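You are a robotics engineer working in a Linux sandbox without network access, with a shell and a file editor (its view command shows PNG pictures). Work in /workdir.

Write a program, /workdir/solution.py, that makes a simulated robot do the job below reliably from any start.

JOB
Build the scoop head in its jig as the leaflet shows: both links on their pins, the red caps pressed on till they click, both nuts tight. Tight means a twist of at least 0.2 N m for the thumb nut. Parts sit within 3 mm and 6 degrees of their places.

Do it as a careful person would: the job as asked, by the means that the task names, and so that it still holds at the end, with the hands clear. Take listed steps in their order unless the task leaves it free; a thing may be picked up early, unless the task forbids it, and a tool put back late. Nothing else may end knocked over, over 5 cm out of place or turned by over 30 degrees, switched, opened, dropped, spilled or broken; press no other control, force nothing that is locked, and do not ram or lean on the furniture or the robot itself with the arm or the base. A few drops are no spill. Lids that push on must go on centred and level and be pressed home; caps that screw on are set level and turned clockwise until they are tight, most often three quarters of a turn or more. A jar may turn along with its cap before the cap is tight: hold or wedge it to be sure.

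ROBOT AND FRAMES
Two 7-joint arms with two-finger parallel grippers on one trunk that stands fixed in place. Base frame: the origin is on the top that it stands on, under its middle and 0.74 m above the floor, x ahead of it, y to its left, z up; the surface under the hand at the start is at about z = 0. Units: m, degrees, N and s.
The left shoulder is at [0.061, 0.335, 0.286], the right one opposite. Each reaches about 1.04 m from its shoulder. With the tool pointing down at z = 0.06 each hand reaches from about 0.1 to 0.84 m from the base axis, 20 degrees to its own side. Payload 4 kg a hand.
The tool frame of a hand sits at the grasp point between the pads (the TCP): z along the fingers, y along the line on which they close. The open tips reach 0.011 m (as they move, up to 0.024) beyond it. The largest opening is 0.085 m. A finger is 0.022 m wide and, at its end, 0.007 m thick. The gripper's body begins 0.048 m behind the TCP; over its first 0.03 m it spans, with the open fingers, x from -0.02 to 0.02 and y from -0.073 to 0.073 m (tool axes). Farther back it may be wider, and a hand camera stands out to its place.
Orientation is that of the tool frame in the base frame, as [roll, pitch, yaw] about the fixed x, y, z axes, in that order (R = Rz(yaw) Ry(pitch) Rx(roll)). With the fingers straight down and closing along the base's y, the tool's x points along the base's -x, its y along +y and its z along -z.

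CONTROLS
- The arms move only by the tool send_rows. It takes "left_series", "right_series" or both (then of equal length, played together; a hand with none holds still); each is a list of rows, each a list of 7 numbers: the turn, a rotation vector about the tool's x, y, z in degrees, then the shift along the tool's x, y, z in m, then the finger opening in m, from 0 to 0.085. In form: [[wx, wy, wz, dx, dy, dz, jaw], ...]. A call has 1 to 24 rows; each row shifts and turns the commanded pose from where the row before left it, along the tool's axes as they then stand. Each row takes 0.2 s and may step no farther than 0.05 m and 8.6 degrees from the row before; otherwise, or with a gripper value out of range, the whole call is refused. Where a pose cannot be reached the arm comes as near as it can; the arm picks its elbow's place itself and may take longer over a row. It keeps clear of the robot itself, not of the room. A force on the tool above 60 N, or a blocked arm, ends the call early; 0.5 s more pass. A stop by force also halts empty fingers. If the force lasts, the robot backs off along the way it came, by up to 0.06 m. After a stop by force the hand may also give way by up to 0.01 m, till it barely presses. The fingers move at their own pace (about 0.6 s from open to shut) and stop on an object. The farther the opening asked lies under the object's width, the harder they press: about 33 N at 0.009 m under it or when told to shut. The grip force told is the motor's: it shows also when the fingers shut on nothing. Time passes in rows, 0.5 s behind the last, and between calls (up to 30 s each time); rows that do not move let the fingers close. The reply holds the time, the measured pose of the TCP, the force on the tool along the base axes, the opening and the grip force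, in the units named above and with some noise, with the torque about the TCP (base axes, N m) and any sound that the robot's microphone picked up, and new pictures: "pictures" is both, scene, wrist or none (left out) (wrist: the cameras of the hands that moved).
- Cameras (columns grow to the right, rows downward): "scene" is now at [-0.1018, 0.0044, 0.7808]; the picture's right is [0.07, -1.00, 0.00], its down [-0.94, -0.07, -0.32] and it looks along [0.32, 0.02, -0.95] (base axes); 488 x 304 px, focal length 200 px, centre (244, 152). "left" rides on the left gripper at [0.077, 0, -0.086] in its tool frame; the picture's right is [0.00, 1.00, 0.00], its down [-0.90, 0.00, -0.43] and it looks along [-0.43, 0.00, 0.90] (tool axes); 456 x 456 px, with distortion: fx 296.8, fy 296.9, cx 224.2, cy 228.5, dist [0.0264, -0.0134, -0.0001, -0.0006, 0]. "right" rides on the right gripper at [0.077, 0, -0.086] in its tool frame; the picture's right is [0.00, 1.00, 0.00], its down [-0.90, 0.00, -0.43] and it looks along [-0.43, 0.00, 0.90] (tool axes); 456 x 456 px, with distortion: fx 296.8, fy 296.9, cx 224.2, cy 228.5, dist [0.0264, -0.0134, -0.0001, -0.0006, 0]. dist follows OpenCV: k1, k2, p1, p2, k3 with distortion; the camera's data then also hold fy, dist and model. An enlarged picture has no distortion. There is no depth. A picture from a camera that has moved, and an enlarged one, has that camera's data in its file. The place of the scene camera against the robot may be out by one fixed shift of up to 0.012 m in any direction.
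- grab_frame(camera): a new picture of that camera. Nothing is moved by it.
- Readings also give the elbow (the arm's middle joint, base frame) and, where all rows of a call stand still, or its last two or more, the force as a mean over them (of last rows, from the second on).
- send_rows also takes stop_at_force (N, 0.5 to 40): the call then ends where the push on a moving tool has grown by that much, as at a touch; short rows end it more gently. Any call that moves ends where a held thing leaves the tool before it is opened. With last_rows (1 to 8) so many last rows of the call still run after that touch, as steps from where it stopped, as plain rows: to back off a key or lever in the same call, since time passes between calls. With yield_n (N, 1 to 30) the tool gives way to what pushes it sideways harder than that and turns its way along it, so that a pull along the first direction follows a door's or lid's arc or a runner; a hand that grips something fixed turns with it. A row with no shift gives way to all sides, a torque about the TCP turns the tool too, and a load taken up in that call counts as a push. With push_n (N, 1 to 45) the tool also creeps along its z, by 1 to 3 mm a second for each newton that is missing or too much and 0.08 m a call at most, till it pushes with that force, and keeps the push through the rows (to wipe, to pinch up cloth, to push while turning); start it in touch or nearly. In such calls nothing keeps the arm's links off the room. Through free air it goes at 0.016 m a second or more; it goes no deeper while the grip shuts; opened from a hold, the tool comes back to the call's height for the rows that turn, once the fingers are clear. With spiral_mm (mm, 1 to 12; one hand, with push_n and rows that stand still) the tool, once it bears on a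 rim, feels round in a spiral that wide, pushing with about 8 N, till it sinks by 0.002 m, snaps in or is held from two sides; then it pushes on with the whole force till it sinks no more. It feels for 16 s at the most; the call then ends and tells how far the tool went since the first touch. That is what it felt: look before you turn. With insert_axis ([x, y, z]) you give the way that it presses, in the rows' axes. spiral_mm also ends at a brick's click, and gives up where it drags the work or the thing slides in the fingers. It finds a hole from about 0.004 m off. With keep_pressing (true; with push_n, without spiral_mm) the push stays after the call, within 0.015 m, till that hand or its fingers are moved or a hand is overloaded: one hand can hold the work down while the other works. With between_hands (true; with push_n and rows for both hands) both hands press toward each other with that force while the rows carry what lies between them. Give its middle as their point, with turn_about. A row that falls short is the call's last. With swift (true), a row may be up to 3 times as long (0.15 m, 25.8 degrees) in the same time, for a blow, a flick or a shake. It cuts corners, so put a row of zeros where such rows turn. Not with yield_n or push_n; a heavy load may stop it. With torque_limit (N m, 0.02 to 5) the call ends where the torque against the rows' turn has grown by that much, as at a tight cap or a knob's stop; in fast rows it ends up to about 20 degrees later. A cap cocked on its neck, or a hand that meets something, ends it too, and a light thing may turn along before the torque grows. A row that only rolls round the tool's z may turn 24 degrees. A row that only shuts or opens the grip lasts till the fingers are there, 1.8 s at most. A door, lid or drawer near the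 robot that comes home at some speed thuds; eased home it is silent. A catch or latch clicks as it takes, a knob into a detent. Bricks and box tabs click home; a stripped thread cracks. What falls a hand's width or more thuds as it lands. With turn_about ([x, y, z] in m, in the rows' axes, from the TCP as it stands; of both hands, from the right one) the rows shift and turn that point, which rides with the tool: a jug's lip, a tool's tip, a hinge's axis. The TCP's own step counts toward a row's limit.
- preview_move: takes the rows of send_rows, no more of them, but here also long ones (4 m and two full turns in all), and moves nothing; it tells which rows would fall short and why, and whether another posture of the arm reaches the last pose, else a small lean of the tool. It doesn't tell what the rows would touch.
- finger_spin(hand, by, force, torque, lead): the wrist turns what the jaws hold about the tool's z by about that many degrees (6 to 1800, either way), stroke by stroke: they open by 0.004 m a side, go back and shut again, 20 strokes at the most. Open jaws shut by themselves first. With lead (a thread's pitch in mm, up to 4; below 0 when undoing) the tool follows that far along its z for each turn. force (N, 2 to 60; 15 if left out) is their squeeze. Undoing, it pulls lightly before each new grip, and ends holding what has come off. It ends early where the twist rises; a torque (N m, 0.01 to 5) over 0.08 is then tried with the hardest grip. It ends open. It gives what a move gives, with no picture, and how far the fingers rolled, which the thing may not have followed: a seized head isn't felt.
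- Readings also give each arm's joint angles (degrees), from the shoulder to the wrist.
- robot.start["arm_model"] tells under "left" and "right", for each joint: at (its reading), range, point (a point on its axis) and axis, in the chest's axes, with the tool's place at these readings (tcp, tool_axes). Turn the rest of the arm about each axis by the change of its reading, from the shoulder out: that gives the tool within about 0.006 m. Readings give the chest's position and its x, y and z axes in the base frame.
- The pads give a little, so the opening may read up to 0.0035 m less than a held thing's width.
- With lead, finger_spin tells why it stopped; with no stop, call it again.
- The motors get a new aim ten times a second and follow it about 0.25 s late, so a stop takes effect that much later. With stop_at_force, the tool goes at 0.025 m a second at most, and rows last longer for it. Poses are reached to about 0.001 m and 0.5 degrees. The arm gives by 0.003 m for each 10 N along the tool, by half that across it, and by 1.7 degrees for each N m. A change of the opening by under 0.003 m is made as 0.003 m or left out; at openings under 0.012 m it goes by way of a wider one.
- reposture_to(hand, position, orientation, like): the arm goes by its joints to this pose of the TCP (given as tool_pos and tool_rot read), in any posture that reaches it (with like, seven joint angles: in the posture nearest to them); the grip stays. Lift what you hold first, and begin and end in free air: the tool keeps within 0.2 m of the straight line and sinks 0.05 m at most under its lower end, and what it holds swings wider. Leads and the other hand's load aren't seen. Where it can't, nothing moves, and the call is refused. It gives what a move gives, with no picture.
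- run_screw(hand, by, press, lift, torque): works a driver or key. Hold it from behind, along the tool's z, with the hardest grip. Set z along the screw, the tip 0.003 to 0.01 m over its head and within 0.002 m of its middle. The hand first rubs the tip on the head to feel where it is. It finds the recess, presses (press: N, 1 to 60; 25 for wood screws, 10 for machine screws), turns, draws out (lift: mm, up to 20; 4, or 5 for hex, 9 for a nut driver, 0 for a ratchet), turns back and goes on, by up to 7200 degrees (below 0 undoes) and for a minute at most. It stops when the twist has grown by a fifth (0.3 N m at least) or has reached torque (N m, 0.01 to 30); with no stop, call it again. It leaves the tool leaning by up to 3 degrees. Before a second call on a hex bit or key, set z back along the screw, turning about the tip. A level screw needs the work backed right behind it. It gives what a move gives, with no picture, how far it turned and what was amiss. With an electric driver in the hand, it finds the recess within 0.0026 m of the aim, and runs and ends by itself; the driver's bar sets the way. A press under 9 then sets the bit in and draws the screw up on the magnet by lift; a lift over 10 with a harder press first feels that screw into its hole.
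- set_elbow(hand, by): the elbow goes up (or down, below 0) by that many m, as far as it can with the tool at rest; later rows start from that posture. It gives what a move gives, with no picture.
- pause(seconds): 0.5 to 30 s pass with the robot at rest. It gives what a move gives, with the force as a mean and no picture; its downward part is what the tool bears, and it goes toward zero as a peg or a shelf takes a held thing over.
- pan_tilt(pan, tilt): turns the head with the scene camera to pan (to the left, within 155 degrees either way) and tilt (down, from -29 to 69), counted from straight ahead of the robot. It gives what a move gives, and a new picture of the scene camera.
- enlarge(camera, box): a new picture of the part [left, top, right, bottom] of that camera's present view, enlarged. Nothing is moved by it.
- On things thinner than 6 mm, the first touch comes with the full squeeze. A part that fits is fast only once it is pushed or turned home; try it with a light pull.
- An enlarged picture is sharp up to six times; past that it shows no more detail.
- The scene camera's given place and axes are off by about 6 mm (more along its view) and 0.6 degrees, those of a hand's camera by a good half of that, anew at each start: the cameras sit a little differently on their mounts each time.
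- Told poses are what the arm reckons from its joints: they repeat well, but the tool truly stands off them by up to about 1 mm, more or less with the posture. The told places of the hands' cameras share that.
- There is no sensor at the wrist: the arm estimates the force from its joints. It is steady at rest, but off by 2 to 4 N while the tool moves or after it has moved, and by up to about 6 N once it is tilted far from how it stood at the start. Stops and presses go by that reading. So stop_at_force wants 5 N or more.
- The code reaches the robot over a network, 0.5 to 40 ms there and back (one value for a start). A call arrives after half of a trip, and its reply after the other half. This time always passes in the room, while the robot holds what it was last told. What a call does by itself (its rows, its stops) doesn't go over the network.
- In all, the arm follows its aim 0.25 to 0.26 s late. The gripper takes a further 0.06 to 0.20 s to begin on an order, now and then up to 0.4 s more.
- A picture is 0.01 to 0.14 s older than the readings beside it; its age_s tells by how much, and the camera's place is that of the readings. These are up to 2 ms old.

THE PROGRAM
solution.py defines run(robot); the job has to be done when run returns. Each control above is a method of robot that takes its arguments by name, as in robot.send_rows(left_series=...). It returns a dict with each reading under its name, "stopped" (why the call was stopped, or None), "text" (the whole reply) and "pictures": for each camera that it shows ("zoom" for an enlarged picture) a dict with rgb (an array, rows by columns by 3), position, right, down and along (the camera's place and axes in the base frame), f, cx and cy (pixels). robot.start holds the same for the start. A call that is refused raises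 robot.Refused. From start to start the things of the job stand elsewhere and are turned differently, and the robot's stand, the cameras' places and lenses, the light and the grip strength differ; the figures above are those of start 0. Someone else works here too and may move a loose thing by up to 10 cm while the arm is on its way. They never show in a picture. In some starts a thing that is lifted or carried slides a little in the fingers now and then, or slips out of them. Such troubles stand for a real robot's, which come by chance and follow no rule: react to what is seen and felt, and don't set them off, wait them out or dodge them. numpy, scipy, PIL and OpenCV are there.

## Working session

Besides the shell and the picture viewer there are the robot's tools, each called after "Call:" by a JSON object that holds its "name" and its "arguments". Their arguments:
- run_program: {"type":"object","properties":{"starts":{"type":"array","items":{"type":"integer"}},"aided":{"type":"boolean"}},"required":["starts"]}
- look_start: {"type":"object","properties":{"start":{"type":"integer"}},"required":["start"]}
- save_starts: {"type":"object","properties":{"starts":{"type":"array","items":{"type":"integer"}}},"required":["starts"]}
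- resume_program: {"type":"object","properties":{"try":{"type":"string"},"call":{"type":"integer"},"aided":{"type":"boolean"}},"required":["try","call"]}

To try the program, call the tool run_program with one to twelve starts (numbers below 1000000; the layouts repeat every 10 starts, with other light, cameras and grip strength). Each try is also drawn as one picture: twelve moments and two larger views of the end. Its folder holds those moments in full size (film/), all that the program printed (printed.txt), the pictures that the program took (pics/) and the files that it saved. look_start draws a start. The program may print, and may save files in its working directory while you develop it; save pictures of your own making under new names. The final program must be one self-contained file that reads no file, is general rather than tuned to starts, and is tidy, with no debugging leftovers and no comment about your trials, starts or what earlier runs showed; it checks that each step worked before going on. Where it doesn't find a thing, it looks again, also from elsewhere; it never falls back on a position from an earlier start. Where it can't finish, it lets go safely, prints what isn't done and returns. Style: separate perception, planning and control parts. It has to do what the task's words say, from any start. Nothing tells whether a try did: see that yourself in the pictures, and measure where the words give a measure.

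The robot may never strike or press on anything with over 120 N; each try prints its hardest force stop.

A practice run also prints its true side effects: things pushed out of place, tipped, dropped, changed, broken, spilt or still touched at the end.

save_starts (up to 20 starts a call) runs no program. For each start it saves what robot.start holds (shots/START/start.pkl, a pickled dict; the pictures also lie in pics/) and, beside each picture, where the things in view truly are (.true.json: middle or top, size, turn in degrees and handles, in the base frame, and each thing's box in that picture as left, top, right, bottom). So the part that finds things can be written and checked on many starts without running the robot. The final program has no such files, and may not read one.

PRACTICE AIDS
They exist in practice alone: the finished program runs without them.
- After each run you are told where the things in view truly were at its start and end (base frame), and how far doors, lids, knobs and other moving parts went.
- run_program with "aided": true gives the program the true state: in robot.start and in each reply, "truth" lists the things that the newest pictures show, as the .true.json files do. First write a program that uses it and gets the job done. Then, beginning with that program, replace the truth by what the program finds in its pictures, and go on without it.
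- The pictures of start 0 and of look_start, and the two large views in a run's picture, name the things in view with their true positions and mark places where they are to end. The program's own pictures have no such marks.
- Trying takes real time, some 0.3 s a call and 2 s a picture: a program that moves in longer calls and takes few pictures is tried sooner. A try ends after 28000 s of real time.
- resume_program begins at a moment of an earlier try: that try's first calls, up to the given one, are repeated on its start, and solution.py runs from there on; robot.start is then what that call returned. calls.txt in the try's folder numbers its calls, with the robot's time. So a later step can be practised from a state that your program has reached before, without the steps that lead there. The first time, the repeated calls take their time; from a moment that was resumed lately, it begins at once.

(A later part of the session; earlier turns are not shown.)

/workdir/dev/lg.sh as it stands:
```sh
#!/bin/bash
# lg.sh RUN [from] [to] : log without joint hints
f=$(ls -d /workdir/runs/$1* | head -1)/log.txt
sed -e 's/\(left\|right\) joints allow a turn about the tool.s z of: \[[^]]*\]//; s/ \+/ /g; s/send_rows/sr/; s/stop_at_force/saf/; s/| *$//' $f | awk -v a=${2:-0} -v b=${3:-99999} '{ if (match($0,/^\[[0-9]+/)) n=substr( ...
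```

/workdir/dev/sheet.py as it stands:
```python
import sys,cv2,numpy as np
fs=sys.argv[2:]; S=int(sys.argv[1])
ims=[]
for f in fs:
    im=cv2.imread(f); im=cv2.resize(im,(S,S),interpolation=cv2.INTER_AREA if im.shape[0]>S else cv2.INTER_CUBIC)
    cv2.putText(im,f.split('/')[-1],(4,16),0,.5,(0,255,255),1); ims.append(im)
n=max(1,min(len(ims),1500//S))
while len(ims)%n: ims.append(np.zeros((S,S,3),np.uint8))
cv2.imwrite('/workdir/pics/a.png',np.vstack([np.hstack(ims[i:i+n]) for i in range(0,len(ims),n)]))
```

View /workdir/pics/a.png

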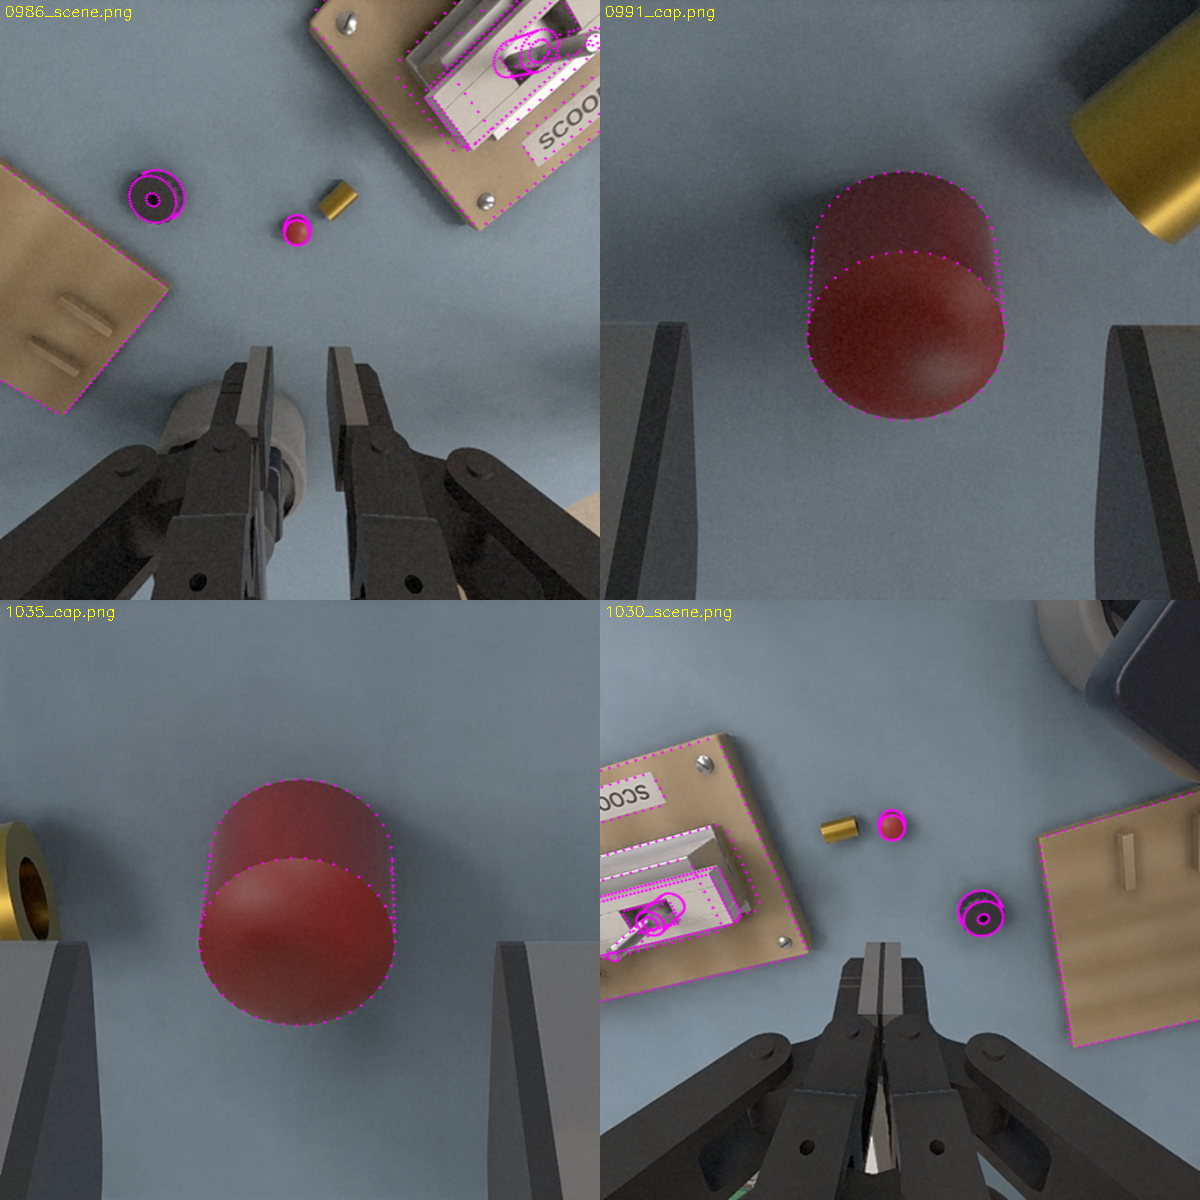

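```bash
cd /workdir; W=190 dev/lg.sh 031_start66 1140 1360 | grep -v "pause\|push_n\|update\|search\|calibrate" | head -130; python3 dev/sheet.py 600 runs/031_start66/ov/1167_cover.png runs/031_start66/ov/1181_cover.png runs/031_start66/ov/1192_cover.png runs/031_start66/ov/1220_cover.png
```

```text
[1140 2092s t=1363] . sr r 1 [ 481.1 -351.5 22.4] [179.8 0.2 49. ] w 45.9 F [0.4 0.6 4.1] 
[1141 2094s t=1364] . sr r 2 [ 481.5 -352.1 30.2] [179.9 0.2 49. ] w 45.9 F [-0.1 0.6 -1.1] 
[1142 2096s t=1365] . sr r 8 [ 481.1 -351.8 90.2] [-179.9 0.1 49. ] w 9.9 F [ 0.7 0.8 -0.9] | stopped in row 5 (right hand): the held thing left the tool; the commanded pose is now the measu
[1143 2097s t=1366] . sr r 3 [ 481. -351.9 136.9] [-179.8 0.1 49. ] w 0.0 F [ 0.2 1.2 -1. ] 
[1143 2097s t=1366] !! Trouble the cover slipped out
[1143 2097s t=1366] === STEP cover
[1159 2107s t=1366] suspects 1159 1.0 s ['[ 482. -354. 2.] 1']
[1159 2107s t=1366] examine right 
[1160 2110s t=1369] . sr r 1 [ 478. -357.8 141.9] [-179.8 0.1 49. ] w 0.0 F [0.4 1.1 0.2] 
[1163 2113s t=1370] fit_fallen cover [1163] (435.2,-399.5,10.8 yaw -133.0 lean 20.4) d [ -45.28 -45.94 7.57 -8.66 24.18 -131. ] sup 0.9
[1164 2116s t=1372] . sr r 6 [ 517.3 -427.8 135.3] [-140.1 -0.1 30.2] w 0.0 F [1.3 1.1 0.9] 
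[1167 2120s t=1373] fit_fallen cover [1167, 1163] (436.7,-400.9,-0.6 yaw -133.0 lean 0.3) d [ -44.42 -48.7 -16.74 0.37 -0.04 -133.03] sup 1.0
[1168 2124s t=1377] . sr r 10 [ 490.8 -391.1 137.7] [-166.8 21.5 -46.7] w 0.0 F [ 2.1 -0.2 0.8] 
[1169 2127s t=1380] . sr r 9 [ 469.8 -366.8 139.6] [-179.7 20. -120. ] w 0.0 F [2. 0.6 1.5] 
[1172 2132s t=1381] fit_fallen cover [1172, 1167, 1163] (437.6,-401.6,0.7 yaw -132.5 lean 0.6) d [ -44.19 -48.99 -3.03 -0.16 -0.76 -132.53] sup 0.98
[1172 2132s t=1381] choose (0.0,0.0,71.0 yaw 0.0 lean 0.0)
[1172 2132s t=1381] choose -> right cover at (437.6,-401.6,0.3 yaw -132.5 lean 0.0) grasp (482.2,-352.9,23.6 yaw -132.5 lean 180.0) open 57.8 merit 34 direct True onward False rest 0 goal (3
[1172 2132s t=1381] look_at_part right 
[1173 2135s t=1384] . sr r 4 [ 497.3 -328. 143.3] [-179.8 -0.1 -132.6] w 0.0 F [ 0.7 -1.3 2.5] 
[1174 2138s t=1387] . reposture_to r [ 497. -328.3 143.4] [-179.8 0. -132.6] w 0.0 F [ 0.2 -1.2 -0.8] 
[1177 2141s t=1388] fit_loose cover [1177] (437.5,-401.5,-0.2 yaw -132.8 lean 0.0) d [-0.06 -0.09 -0.48 0. -0.03 -0.29] sup 1.0
[1177 2141s t=1388] choose (0.0,0.0,71.0 yaw 0.0 lean 0.0) right
[1177 2142s t=1388] choose -> right cover at (437.5,-401.5,-0.2 yaw -132.8 lean 0.0) grasp (482.4,-353.0,23.1 yaw -132.8 lean 180.0) open 57.8 merit 34 direct True onward False rest 0 goal (
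[1177 2142s t=1388] pick right 
[1178 2143s t=1390] . sr r 1 [ 483. -353.1 136.2] [ 179.8 -0.1 -133. ] w 58.0 F [1.9 0.1 0.9] 
[1179 2145s t=1391] . sr r 5 [ 482.1 -353.1 36.7] [-180. -0.2 -132.7] w 58.0 F [ 0.4 -1.6 1.4] 
[1181 2147s t=1392] fit_loose cover [1181] (438.2,-401.3,-1.1 yaw -132.9 lean 0.1) d [-0.56 0.33 -0.93 -0. -0.05 -0.06] sup 0.99
[1181 2147s t=1392] fit_loose cover [1181, 1177] (438.2,-401.2,-1.4 yaw -132.8 lean 0.1) d [-0.05 -0.01 -0.22 0. -0.01 0.09] sup 0.99
[1182 2148s t=1393] . sr r 1 [ 483.6 -352.9 37. ] [ 180. -0.2 -133. ] w 58.0 F [ 0. -1.3 1.3] 
[1183 2148s t=1394] . sr r 1 [ 483.4 -352.8 35.8] [ 180. -0.2 -133. ] w 58.0 F [ 0.2 -1.2 1.7] 
[1184 2149s t=1395] . sr r 3 {'saf': 8} [ 483.6 -352.9 21.2] [ 180. -0.2 -133. ] w 58.0 F [ 0.2 -0.1 2.4] 
[1185 2151s t=1397] . sr r 1 [ 483.2 -352.7 21.7] [-179.9 -0.2 -133. ] w 45.9 F [ 0.2 -1. 2.1] 
[1186 2153s t=1398] . sr r 3 [ 483.1 -353.1 29.3] [-179.9 -0.2 -133. ] w 45.9 F [-0.5 -0.8 -2.5] 
[1187 2156s t=1400] . sr r 8 [ 482.9 -352. 135.9] [-179.9 -0.2 -133. ] w 45.9 F [ 0.6 -0.1 -2.8] 
[1187 2156s t=1400] insert right cover 
[1187 2156s t=1400] aim right cover 
[1188 2159s t=1402] . sr r 8 [ 381.4 -220.1 136.1] [179.9 -0.2 -85.3] w 45.9 F [ 2.3 -2. -0.9] 
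[1189 2163s t=1404] . sr r 7 [ 270.5 -166.2 134.9] [179.9 0.1 -43.9] w 45.9 F [ 1.8 -0.9 -0.3] 
[1191 2165s t=1405] look_at_load right
[1192 2166s t=1405] fit_held cover [1192] (319.5,-211.5,111.6 yaw -44.0 lean 0.4) d [ 0.8 0.58 0.26 -0.03 0.27 -0.06] sup 0.95
[1192 2166s t=1405] fit jig [1191, 1192] (316.5,-210.7,1.0 yaw -43.0 lean 0.1) d [-1.41 -0.62 0.32 0. 0. 0.8 ] sup 0.41
[1193 2167s t=1406] . sr r 1 [ 267.2 -165.5 134.8] [180. -0.4 -42.9] w 45.9 F [ 1. -1.2 -0.5] 
[1194 2168s t=1407] . sr r 2 [ 266.7 -165.6 123.6] [180. -0.4 -42.9] w 45.9 F [ 0.3 -1.3 1. ] 
[1194 2168s t=1407] slide_on right cover (267.1,-165.4,94.6 yaw -42.9 lean 179.8)
[1195 2170s t=1408] . sr r 11 {'saf': 8} [ 266.9 -165.6 118.6] [180. -0.3 -42.9] w 45.9 F [ 1. -2. 2.9] | stopped in row 4 (right hand): the force on the tool changed by as much as was asked
[1215 2197s t=1427] . sr r 2 [ 266.6 -161.5 123.5] [-179.9 -0.2 -42.9] w 45.9 F [ 0.9 -0.4 -1.2] 
[1216 2197s t=1428] . sr r 1 [ 266.3 -162.3 134.3] [-180. -0.2 -42.9] w 45.9 F [ 1.5 0.1 -1.9] 
[1216 2197s t=1428] aim right cover 
[1217 2198s t=1428] . sr r 1 [ 267.4 -165. 134.9] [-180. -0.2 -42.9] w 45.9 F [ 0.7 1.1 -0.8] 
[1219 2200s t=1430] look_at_load right
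[1220 2201s t=1430] fit_held cover [1220] (317.0,-210.1,111.9 yaw -43.0 lean 0.4) d [ 0.02 0.05 -0.35 -0.01 0.29 0.02] sup 0.97
[1220 2201s t=1430] fit jig [1219, 1220] (316.1,-211.3,1.1 yaw -42.9 lean 0.1) d [ 0.11 -0.7 0.17 -0. -0. 0.04] sup 0.42
[1221 2202s t=1430] . sr r 1 [ 266.8 -165.7 134.2] [-180. -0.2 -42.9] w 45.9 F [ 0.9 1. -0.5] 
[1222 2203s t=1431] . sr r 2 [ 266.8 -166.4 124.2] [179.7 -0.8 -42.9] w 45.9 F [ 0.9 -0.4 0.5] 
[1223 2203s t=1432] . sr r 1 [ 266.6 -166.8 124.3] [-179.8 -0.7 -42.9] w 45.9 F [1.1 0.1 0.7] 
[1224 2204s t=1433] . sr r 1 [ 266.5 -165.1 124.1] [-180. -0.2 -42.9] w 45.9 F [ 1. -0.5 0.5] 
[1225 2205s t=1434] . sr r 1 [ 266. -166.3 124.6] [-180. -0.2 -42.9] w 45.9 F [1.2 0.1 0.1] 
[1225 2205s t=1434] slide_on right cover (266.6,-165.9,94.8 yaw -42.9 lean 179.5)
[1226 2206s t=1435] . sr r 11 {'saf': 8} [ 266.2 -166.4 118.5] [-180. -0.2 -42.9] w 45.9 F [-0.3 -0.6 3. ] | stopped in row 4 (right hand): the force on the tool changed by as much as was as
[1246 2231s t=1454] . sr r 2 [ 266.2 -162. 122.9] [-179.9 -0.2 -42.9] w 45.9 F [ 0.6 -0.9 -2.5] 
[1247 2232s t=1454] . sr r 1 [ 265.9 -162.5 134.5] [-180. -0.2 -42.9] w 45.9 F [ 0.6 0. -2.1] 
[1247 2232s t=1454] aim right cover 
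[1248 2233s t=1455] . sr r 1 [ 267.2 -165.4 135.8] [179.6 -0.3 -42.9] w 45.9 F [ 0.2 1.1 -1. ] 
[1250 2235s t=1456] look_at_load right
[1251 2235s t=1456] fit_held cover [1251] (316.3,-211.5,112.2 yaw -42.9 lean 0.5) d [-0.06 -0.01 -0.06 -0.01 0.05 -0.02] sup 0.97
[1251 2235s t=1456] fit jig [1250, 1251] (315.8,-211.6,1.1 yaw -43.1 lean 0.1) d [ 0.03 -0.5 -0.06 0. -0. -0.2 ] sup 0.44
[1252 2237s t=1457] . sr r 1 [ 266.7 -166.2 134.7] [-179.8 -0.7 -42.8] w 45.9 F [ 0.7 0.6 -0.7] 
[1253 2237s t=1458] . sr r 2 [ 266. -166.2 123.7] [-180. -0.7 -43.4] w 45.9 F [1.2 0.8 0.2] 
[1254 2238s t=1459] . sr r 1 [ 266.7 -165.4 123.5] [-179.9 -0.7 -42.9] w 45.9 F [0.9 0.2 0.2] 
[1255 2239s t=1459] . sr r 1 [ 266.2 -166.4 124.4] [-179.9 -0.7 -42.9] w 45.9 F [ 1. 0.8 -0.4] 
[1256 2240s t=1460] . sr r 1 [ 266.1 -166.4 122.5] [180. -0.7 -42.9] w 45.9 F [0.7 0.8 0.4] 
[1256 2240s t=1460] slide_on right cover (266.4,-166.2,94.7 yaw -43.1 lean 179.4)
[1257 2241s t=1461] . sr r 11 {'saf': 8} [ 266.5 -166. 118.3] [-179.9 -0.6 -42.9] w 45.9 F [0.5 0.5 2.6] | stopped in row 4 (right hand): the force on the tool changed by as much as was aske
[1277 2265s t=1480] . sr r 2 [ 266.5 -163.1 123.4] [180. -0.6 -42.8] w 45.9 F [-0.1 -0.2 -1.9] 
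[1278 2266s t=1481] . sr r 1 [ 265.8 -163.4 134.8] [180. -0.6 -42.8] w 45.9 F [ 1. 0. -2.] 
[1278 2266s t=1481] !! Trouble the cover did not go on
[1278 2266s t=1481] lay_aside right
[1278 2266s t=1481] put_down right (339.5,-362.5,0.0 yaw 120.0 lean 0.0)
[1279 2270s t=1484] . sr r 13 [ 350.3 -270.8 134.1] [-179.9 0.6 38.4] w 45.9 F [ 1. 0.8 -0.8] 
[1280 2275s t=1488] . sr r 13 [ 373.8 -420.8 135.1] [179.8 -0.7 120.3] w 45.9 F [ 1.9 1.1 -0.3] 
[1281 2281s t=1491] . reposture_to r [ 373.7 -420.8 135.2] [179.8 -0.7 120.6] w 45.9 F [ 0.2 0. -1.3] 
[1283 2283s t=1492] look_at_load right
[1284 2284s t=1492] fit_held cover [1284] (339.0,-363.1,112.9 yaw 120.4 lean 0.3) d [ 0.1 0.01 0.17 0.01 0.16 -0.05] sup 0.99
[1285 2286s t=1494] . sr r 5 [ 373.9 -420.7 46.6] [179.8 -0.7 120. ] w 45.9 F [ 1. -0.2 1.3] 
[1286 2288s t=1495] . sr r 4 {'saf': 8} [ 373.7 -420.6 30.1] [179.8 -0.7 120. ] w 45.9 F [0.9 1. 1. ] 
[1287 2290s t=1497] . sr r 8 {'saf': 6} [ 374. -420.7 21.8] [180. -0.7 120. ] w 45.9 F [0.5 1.2 2.4] | stopped in row 8 (right hand): the force on the tool changed by as much as was asked; t
[1288 2291s t=1499] . sr r 1 [ 374. -420.7 21.8] [180. -0.7 120. ] w 54.2 F [0.7 1.2 2.1] 
[1289 2292s t=1500] . sr r 4 [ 374.1 -421.1 37.9] [179.9 -0.7 120. ] w 54.2 F [ 0.3 0.5 -0.5] 
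[1290 2294s t=1502] . sr r 5 [ 374.4 -421. 132.7] [179.9 -0.6 120. ] w 54.2 F [ 1.5 -0.3 0.5] 
[1290 2294s t=1502] === STEP cover
[1290 2294s t=1502] choose (0.0,0.0,71.0 yaw 0.0 lean 0.0)
[1290 2294s t=1502] choose -> right cover at (339.5,-362.5,0.0 yaw 120.0 lean 0.0) grasp (372.5,-419.7,23.3 yaw 120.0 lean 180.0) open 57.8 merit 27 direct True onward False rest 0 goal (315
[1290 2294s t=1502] look_at_part right 
[1291 2295s t=1502] . sr r 1 [ 391.5 -441.7 142.1] [-179.9 0. 120. ] w 54.2 F [0.2 0.1 1.4] 
[1294 2297s t=1504] fit_loose cover [1294] (340.2,-362.3,-0.4 yaw 119.8 lean 0.0) d [-0.11 -0.72 -0.44 0. -0.01 -0.19] sup 1.0
[1294 2297s t=1504] choose (0.0,0.0,71.0 yaw 0.0 lean 0.0) right
[1294 2297s t=1504] choose -> right cover at (340.2,-362.3,-0.4 yaw 119.8 lean 0.0) grasp (373.0,-419.5,22.8 yaw 119.8 lean 180.0) open 57.8 merit 27 direct True onward False rest 0 goal (31
[1294 2297s t=1504] pick right 
[1295 2299s t=1505] . sr r 1 [ 372.9 -419.7 131.8] [-179.9 0. 120. ] w 58.3 F [ 1.2 -0.4 1.1] 
[1296 2300s t=1506] . sr r 5 [ 373.3 -419.5 37.2] [-179.7 -0.1 119.5] w 58.3 F [0.9 0.3 2.3] 
[1298 2301s t=1508] fit_loose cover [1298] (340.1,-363.2,-0.7 yaw 120.1 lean 0.0) d [-0.71 0.55 -0.25 -0. -0.03 0.26] sup 0.98
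[1298 2301s t=1508] fit_loose cover [1298, 1294] (340.1,-362.7,-0.7 yaw 120.0 lean 0.0) d [ 0.4 -0.23 0.01 0. 0.01 -0.1 ] sup 0.99
[1299 2302s t=1508] . sr r 1 [ 372.9 -419.5 37.1] [179.5 0.1 120. ] w 58.3 F [ 1.2 -0.1 0.9] 
[1300 2303s t=1509] . sr r 1 [ 373.4 -419.5 37.1] [-179.8 -0.1 120. ] w 58.3 F [0.6 0.1 0.9] 
[1301 2304s t=1510] . sr r 3 {'saf': 8} [ 372.4 -419.1 22.5] [-179.7 -0.1 120. ] w 58.3 F [ 0.5 -0.7 1.4] 
[1302 2306s t=1512] . sr r 1 [ 373.1 -419.5 22.2] [-179.9 0. 120. ] w 45.9 F [ 0.4 -0.7 0.3] 
[1303 2308s t=1513] . sr r 2 [ 373. -419.4 30.1] [-179.8 -0.1 120. ] w 45.9 F [ 0.4 -0.3 -2.9] 
[1304 2310s t=1515] . sr r 8 [ 372.8 -419.7 128.8] [-179.9 0. 120. ] w 0.0 F [ 0.9 -0.8 -1. ] | stopped in row 8 (right hand): the held thing left the tool; the commanded pose is now the mea
[1305 2311s t=1516] . sr r 1 [ 372.9 -419.5 136.2] [-179.9 0. 120. ] w 0.0 F [ 0.8 -0.4 -1.4] 
[1305 2311s t=1516] !! Trouble the cover slipped out
[1305 2311s t=1516] stand_back
[1305 2311s t=1516] make_way left 
[1306 2314s t=1518] . sr l 7 [349.4 330.2 339.9] [-179.8 -0.1 -90. ] w 19.5 F [-0.7 -0.1 0.1] 
[1306 2314s t=1518] make_way -> True 2.7s
[1306 2314s t=1518] make_way right 
[1307 2317s t=1521] . sr r 12 [ 259.4 -677. 339.6] [179.9 -0.3 29.9] w 0.0 F [ 1.7 0. -0.7] 
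[1307 2317s t=1521] make_way -> True 3.6s
[1307 2317s t=1521] === STEP cover
[1323 2325s t=1521] suspects 1323 0.9 s ['[ 386. -411. 3.] 1']
[1323 2325s t=1521] examine right 
[1324 2329s t=1525] . sr r 8 [ 378.4 -429.1 141.4] [179.8 -0.1 30. ] w 0.0 F [ 0.5 -2.1 1.1] 
[1327 2333s t=1526] fit_fallen cover [1327] (359.1,-351.0,-0.1 yaw 115.8 lean 1.6) d [-26.73 59.9 -3.84 0.21 -1.85 115.82] sup 0.8
[1328 2335s t=1529] . sr r 7 [ 434.2 -357.3 137.5] [-179.8 40.4 60. ] w 0.0 F [ 0.2 -1.7 0.7] 
[1331 2339s t=1530] fit_fallen cover [1331, 1327] (359.1,-351.1,0.0 yaw 115.9 lean 0.9) d [-28.7 59.5 -2.78 -0.1 -1.12 115.87] sup 0.92
[1332 2343s t=1535] . sr r 13 [ 370.6 -403. 139.1] [179.9 20.2 150.1] w 0.0 F [ 0.1 -0.7 1.1] 
[1335 2348s t=1536] fit_fallen cover [1335, 1331, 1327] (358.9,-351.4,-0.3 yaw 116.1 lean 0.8) d [-29.03 59.15 -3.86 -0.3 -0.85 116.12] sup 0.96
[1335 2348s t=1536] choose (0.0,0.0,71.0 yaw 0.0 lean 0.0)
[1335 2348s t=1536] choose -> right cover at (358.8,-351.4,-0.5 yaw 116.1 lean 0.0) grasp (387.9,-410.7,22.8 yaw 116.1 lean 180.0) open 57.8 merit 28 direct True onward False rest 0 goal (31
[1335 2348s t=1536] look_at_part right 
[1336 2351s t=1539] . sr r 5 [ 405.6 -433.4 142.5] [-179.8 -0.2 116.4] w 0.0 F [ 0.2 -0.2 0.9] 
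```

View /workdir/pics/a.png

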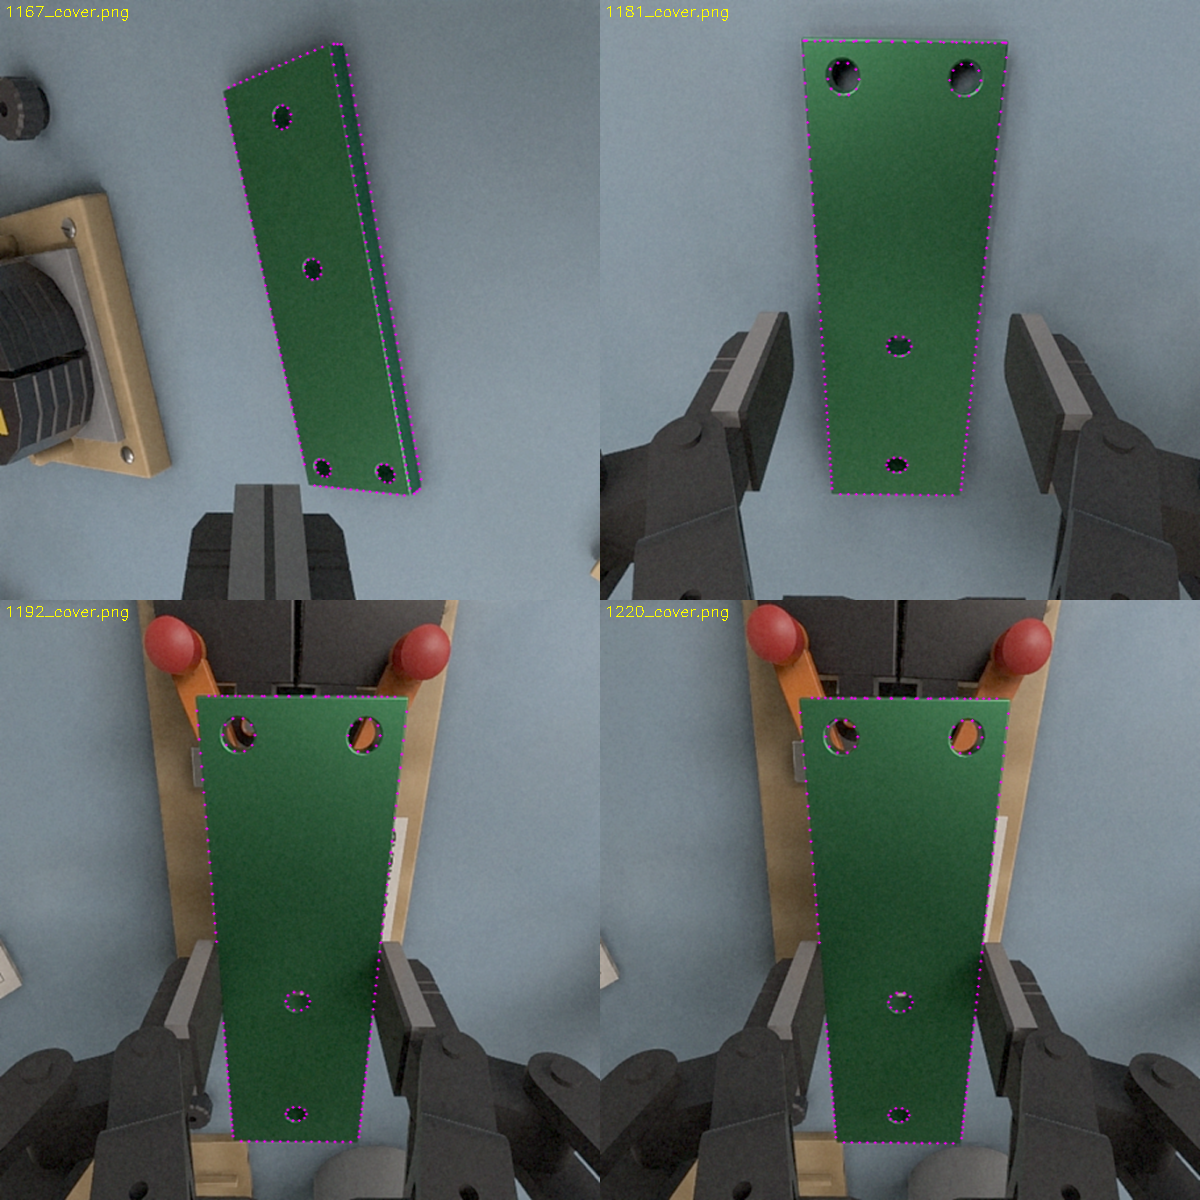

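```bash
cd /workdir; for s in 66 62; do grep -h "fit jig\|calib \|STEP\|best_fit jig" runs/031_start$s/log.txt | sed 's/ \+/ /g' | awk '!/STEP/ || $NF!=last {print; if (/STEP/) last=$NF}' | grep -v "best_fit" | cut -c1-150 | tail -42; echo; done
```

```text
[189 383s t=229] fit jig [189] (319.8,-210.5,-0.3 yaw -45.1 lean 0.0) d [-0.04 -0.06 -0.13 -0. -0.01 0.01] sup 0.98
[192 386s t=232] fit jig [192] (319.3,-210.2,-0.3 yaw -45.1 lean 0.1) d [-0.61 -0.15 0.09 -0. -0. 0.01] sup 0.91
[195 394s t=236] fit jig [195] (320.0,-210.6,-0.5 yaw -45.1 lean 0.1) d [ 0.84 0.18 -0.22 -0. -0. -0. ] sup 0.91
[200 405s t=245] === STEP slider
[225 461s t=282] fit jig [224, 225] (318.2,-210.4,0.1 yaw -45.0 lean 0.0) d [-1.4 -1.09 0.63 -0.01 0.03 0.12] sup 0.95
[253 510s t=309] fit jig [252, 253] (318.5,-210.4,0.2 yaw -45.0 lean 0.0) d [ 0.22 0.18 0.06 -0. 0.01 0.01] sup 0.98
[440 947s t=571] fit jig [439, 440] (318.3,-210.3,0.4 yaw -45.0 lean 0.1) d [-0.28 -0.02 0.21 -0.01 0.02 0.01] sup 0.97
[468 993s t=597] fit jig [467, 468] (318.3,-210.4,0.5 yaw -45.0 lean 0.1) d [ 0.11 -0.14 0.04 -0. 0.01 -0.04] sup 0.98
[496 1041s t=624] fit jig [495, 496] (318.2,-210.4,0.5 yaw -45.0 lean 0.1) d [-0.13 -0.02 0.05 -0. 0. 0.03] sup 0.97
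[556 1157s t=699] fit jig [555, 556] (319.1,-210.4,0.5 yaw -45.0 lean 0.1) d [0.67 0.66 0.02 0. 0.01 0.01] sup 0.95
[587 1206s t=728] fit jig [586, 587] (319.3,-210.6,0.5 yaw -44.9 lean 0.1) d [ 0.33 -0.03 -0.07 0.01 0. 0.01] sup 0.95
[615 1257s t=754] fit jig [614, 615] (319.1,-210.6,0.4 yaw -45.0 lean 0.1) d [-0.14 -0.18 -0.03 0. 0.01 -0.03] sup 0.95
[685 1399s t=850] fit jig [684, 685] (318.2,-210.4,0.3 yaw -45.0 lean 0.1) d [-0.8 -0.43 -0.12 -0. 0. -0.01] sup 0.97
[714 1449s t=878] fit jig [713, 714] (318.2,-210.3,0.3 yaw -45.0 lean 0.1) d [-0.02 0.03 0.02 -0. 0. -0. ] sup 0.98
[742 1499s t=904] fit jig [741, 742] (318.4,-210.5,0.3 yaw -45.0 lean 0.1) d [ 0.22 -0.02 -0.02 -0. 0. 0. ] sup 0.98
[800 1581s t=972] fit jig [799, 800] (318.3,-210.5,0.3 yaw -45.0 lean 0.1) d [-0.07 -0.06 -0. -0. 0.01 0.02] sup 0.99
[831 1614s t=1000] fit jig [830, 831] (318.2,-210.3,0.4 yaw -45.0 lean 0.1) d [-0.2 0.06 0.13 -0. 0.01 0. ] sup 0.99
[913 1727s t=1108] fit jig [912, 913] (319.7,-210.1,-0.4 yaw -45.1 lean 0.1) d [ 0.96 1.27 -0.81 0. -0.02 -0.17] sup 0.94
[925 1741s t=1123] fit jig [925] (319.8,-210.1,-0.4 yaw -45.1 lean 0.1) d [-0.02 0.05 -0.04 -0. -0. 0.05] sup 0.92
[925 1741s t=1123] === STEP left link
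[943 1762s t=1143] fit jig [942, 943] (319.8,-209.4,0.0 yaw -45.1 lean 0.1) d [-0.41 0.49 0.44 0.02 0. -0.01] sup 0.89
[953 1773s t=1153] fit jig [953] (319.6,-209.9,-0.0 yaw -45.1 lean 0.1) d [ 0.18 -0.56 -0.05 0. -0.01 -0.01] sup 0.79
[971 1798s t=1173] fit jig [970, 971] (320.0,-210.3,-0.2 yaw -45.3 lean 0.1) d [ 0.59 0.02 -0.21 -0.02 -0.02 -0.19] sup 0.91
[983 1818s t=1185] fit jig [983] (319.8,-210.2,-0.4 yaw -45.2 lean 0.1) d [-0.19 -0.01 -0.19 0. -0.01 0.06] sup 0.89
[983 1818s t=1185] === STEP left cap
[1060 1935s t=1266] fit jig [1059, 1060] (318.7,-210.8,-0.1 yaw -45.0 lean 0.1) d [-0.34 -1.2 0.36 -0.01 0.01 0.21] sup 0.84
[1072 1965s t=1279] fit jig [1072] (318.2,-210.6,0.5 yaw -44.9 lean 0.1) d [-0.53 -0.26 0.53 0. 0.01 0.08] sup 0.89
[1092 2009s t=1306] fit jig [1091, 1092] (318.2,-210.8,0.7 yaw -43.7 lean 0.1) d [ 0.12 -0.17 0.23 -0.01 -0.01 1.23] sup 0.49
[1102 2030s t=1318] fit jig [1102] (317.9,-211.2,0.6 yaw -43.8 lean 0.1) d [ 0.09 -0.43 -0.06 -0.01 0.01 -0.08] sup 0.54
[1102 2031s t=1318] === STEP cover
[1192 2166s t=1405] fit jig [1191, 1192] (316.5,-210.7,1.0 yaw -43.0 lean 0.1) d [-1.41 -0.62 0.32 0. 0. 0.8 ] sup 0.41
[1220 2201s t=1430] fit jig [1219, 1220] (316.1,-211.3,1.1 yaw -42.9 lean 0.1) d [ 0.11 -0.7 0.17 -0. -0. 0.04] sup 0.42
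[1251 2235s t=1456] fit jig [1250, 1251] (315.8,-211.6,1.1 yaw -43.1 lean 0.1) d [ 0.03 -0.5 -0.06 0. -0. -0.2 ] sup 0.44
[1354 2380s t=1559] fit jig [1353, 1354] (315.4,-212.5,1.0 yaw -43.6 lean 0.1) d [ 0.36 -0.84 -0.08 -0. -0. -0.47] sup 0.39
[1377 2421s t=1592] calib [ 0.75 0.34 0.01 0.05 -0.08 -0.2 ] (319.8,-210.3,-0.1 yaw -45.0 lean 0.0) [array([ 0.09, -0.21, -0.5 , 0.02, -0. , -0.01]), 
[1397 2451s t=1615] fit jig [1396, 1397] (319.4,-210.2,-0.2 yaw -45.0 lean 0.0) d [-0.37 -0.15 -0.1 -0.01 0. -0.05] sup 0.99
[1406 2466s t=1626] fit jig [1406] (319.3,-210.1,-0.3 yaw -44.9 lean 0.0) d [-0.17 -0.02 -0.11 0. -0.01 0.07] sup 0.97
[1406 2466s t=1626] === STEP front nut
[1426 2489s t=1645] fit jig [1425, 1426] (319.5,-210.2,-0.6 yaw -44.9 lean 0.0) d [ 0.3 0.06 -0.27 0.05 -0.02 -0.01] sup 0.99
[1444 2757s t=1850] fit jig [1444] (319.4,-210.2,-0.4 yaw -44.9 lean 0.0) d [-0.12 -0.1 0.21 0. 0. 0.03] sup 0.97
[1464 2783s t=1870] fit jig [1463, 1464] (319.2,-210.2,-0.5 yaw -44.9 lean 0.1) d [-0.09 -0.11 -0.11 -0. -0.03 -0.02] sup 0.99
[1477 3104s t=2105] fit jig [1477] (319.5,-210.1,-0.2 yaw -45.0 lean 0.0) d [ 0.13 0.31 0.33 0.01 0.01 -0.03] sup 0.98

[16 12s t=0] === STEP left jaw
[33 51s t=28] calib [-1.94 -6.1 -8.98 0.41 0.43 -0.89] (213.4,104.4,-0.1 yaw -133.7 lean 0.0) [array([-0.04, -0.08, 0.18, -0.1 , 0.07, -0.03]), array(
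[52 81s t=45] fit jig [51, 52] (212.1,105.1,0.2 yaw -133.7 lean 0.0) d [ 0.3 -1.46 0.3 -0.01 0.01 0.03] sup 0.92
[61 104s t=58] fit jig [61] (212.1,105.1,0.3 yaw -133.7 lean 0.0) d [ 0.03 -0. 0.08 -0.01 0.01 -0.04] sup 0.96
[78 130s t=75] fit jig [77, 78] (212.2,105.7,0.1 yaw -133.8 lean 0.1) d [-0.45 -0.29 -0.14 -0.03 -0. -0.1 ] sup 0.89
[90 152s t=90] fit jig [90] (212.6,105.6,0.0 yaw -133.8 lean 0.1) d [-0.26 0.3 -0.11 -0.01 0. -0.01] sup 0.88
[90 152s t=90] === STEP front bush
[111 208s t=131] calib [-0.91 -0.54 3.32 0.21 -0.11 0.05] (213.6,103.9,-0.6 yaw -135.0 lean 0.0) [array([-0.14, 0. , -0.02, -0.05, 0.07, 0.02]), array
[161 310s t=197] fit jig [160, 161] (213.3,103.3,-0.5 yaw -134.3 lean 0.1) d [ 0.64 0.22 0.08 0.04 -0.02 0.74] sup 0.57
[172 333s t=210] fit jig [172] (214.2,103.8,-0.2 yaw -133.7 lean 0.0) d [-1.01 0.25 0.34 -0.02 0. 0.57] sup 0.91
[217 432s t=285] fit jig [216, 217] (214.4,102.8,-0.1 yaw -133.5 lean 0.0) d [ 0.56 0.85 0.13 -0.06 -0.04 0.2 ] sup 0.81
[227 452s t=298] fit jig [227] (215.2,102.8,0.1 yaw -133.6 lean 0.0) d [-0.56 0.53 0.19 -0.01 0. -0.11] sup 0.84
[227 452s t=298] === STEP slider
[247 492s t=323] fit jig [246, 247] (214.7,103.2,-0.1 yaw -133.6 lean 0.0) d [ 0.11 -0.59 -0.18 -0.01 -0.01 -0.01] sup 0.96
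[262 525s t=340] fit jig [262] (214.0,103.8,-0.1 yaw -133.6 lean 0.0) d [-0.01 -0.98 0.01 0. -0. -0.02] sup 0.91
[262 525s t=340] === STEP left link
[289 582s t=382] fit jig [288, 289] (213.2,104.0,-0.2 yaw -133.7 lean 0.1) d [ 0.43 -0.71 -0.18 0.04 -0.01 -0.07] sup 0.92
[300 598s t=394] fit jig [300] (212.2,104.8,-0.3 yaw -133.6 lean 0.1) d [ 0.14 -1.21 -0.11 0.01 0. 0.07] sup 0.94
[323 645s t=423] fit jig [322, 323] (213.2,104.2,-0.3 yaw -134.3 lean 0.1) d [-0.27 1.09 0.08 0. 0. -0.72] sup 0.34
[358 703s t=469] fit jig [357, 358] (213.3,105.4,-0.0 yaw -133.8 lean 0.0) d [-1.27 0.39 0.3 -0.04 0.02 -0.17] sup 0.89
[368 714s t=480] fit jig [368] (213.2,105.3,-0.1 yaw -133.8 lean 0.0) d [ 0.18 0.03 -0.05 -0.01 0. 0.03] sup 0.9
[368 714s t=480] === STEP left cap
[387 752s t=506] fit jig [386, 387] (211.4,104.9,-0.3 yaw -133.8 lean 0.1) d [ 1.53 -1.05 -0.2 -0.01 -0.03 0.01] sup 0.94
[397 773s t=517] fit jig [397] (212.2,104.6,-0.0 yaw -133.7 lean 0.1) d [-0.29 0.73 0.29 -0.01 0. 0.06] sup 0.8
[473 985s t=644] calib [ 0.24 0.05 0.11 0.01 -0.07 0.07] (213.6,103.9,-0.6 yaw -135.1 lean 0.0) [array([-0.11, -0.01, 0.13, -0.06, -0.09, 0.09]), arra
[549 1141s t=746] fit jig [548, 549] (213.7,104.3,-0.9 yaw -135.0 lean 0.0) d [-0.41 -0.2 -0.23 0.01 -0.01 0.11] sup 0.46
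[560 1168s t=758] fit jig [560] (213.8,104.3,-0.9 yaw -135.1 lean 0.0) d [-0.01 0.07 -0.01 0. -0. -0.16] sup 0.43
[560 1169s t=758] === STEP cover
[584 1212s t=793] fit jig [583, 584] (214.3,104.2,-0.7 yaw -135.0 lean 0.0) d [-0.25 0.42 0.21 -0.01 0.01 0.14] sup 0.95
[593 1226s t=803] fit jig [593] (214.0,104.0,-0.7 yaw -135.0 lean 0.0) d [ 0.29 -0.04 -0.02 -0. 0. -0.01] sup 0.95
[593 1226s t=803] === STEP front nut
[612 1267s t=828] fit jig [611, 612] (214.0,104.1,-1.1 yaw -135.0 lean 0.1) d [-0.08 -0.16 -0.37 0.01 -0.04 -0.05] sup 0.97
[627 1559s t=1045] fit jig [627] (214.0,104.3,-1.1 yaw -135.1 lean 0.1) d [-0.07 -0.08 -0.05 -0. -0. -0.07] sup 0.94
[662 1617s t=1096] fit jig [661, 662] (214.0,104.2,-1.0 yaw -135.0 lean 0.1) d [ 0.01 0.09 0.14 -0.01 -0.04 0.1 ] sup 0.96
[675 1790s t=1308] fit jig [675] (213.7,104.3,-1.0 yaw -135.0 lean 0.1) d [ 0.18 -0.37 0. -0. -0. -0. ] sup 1.0
```

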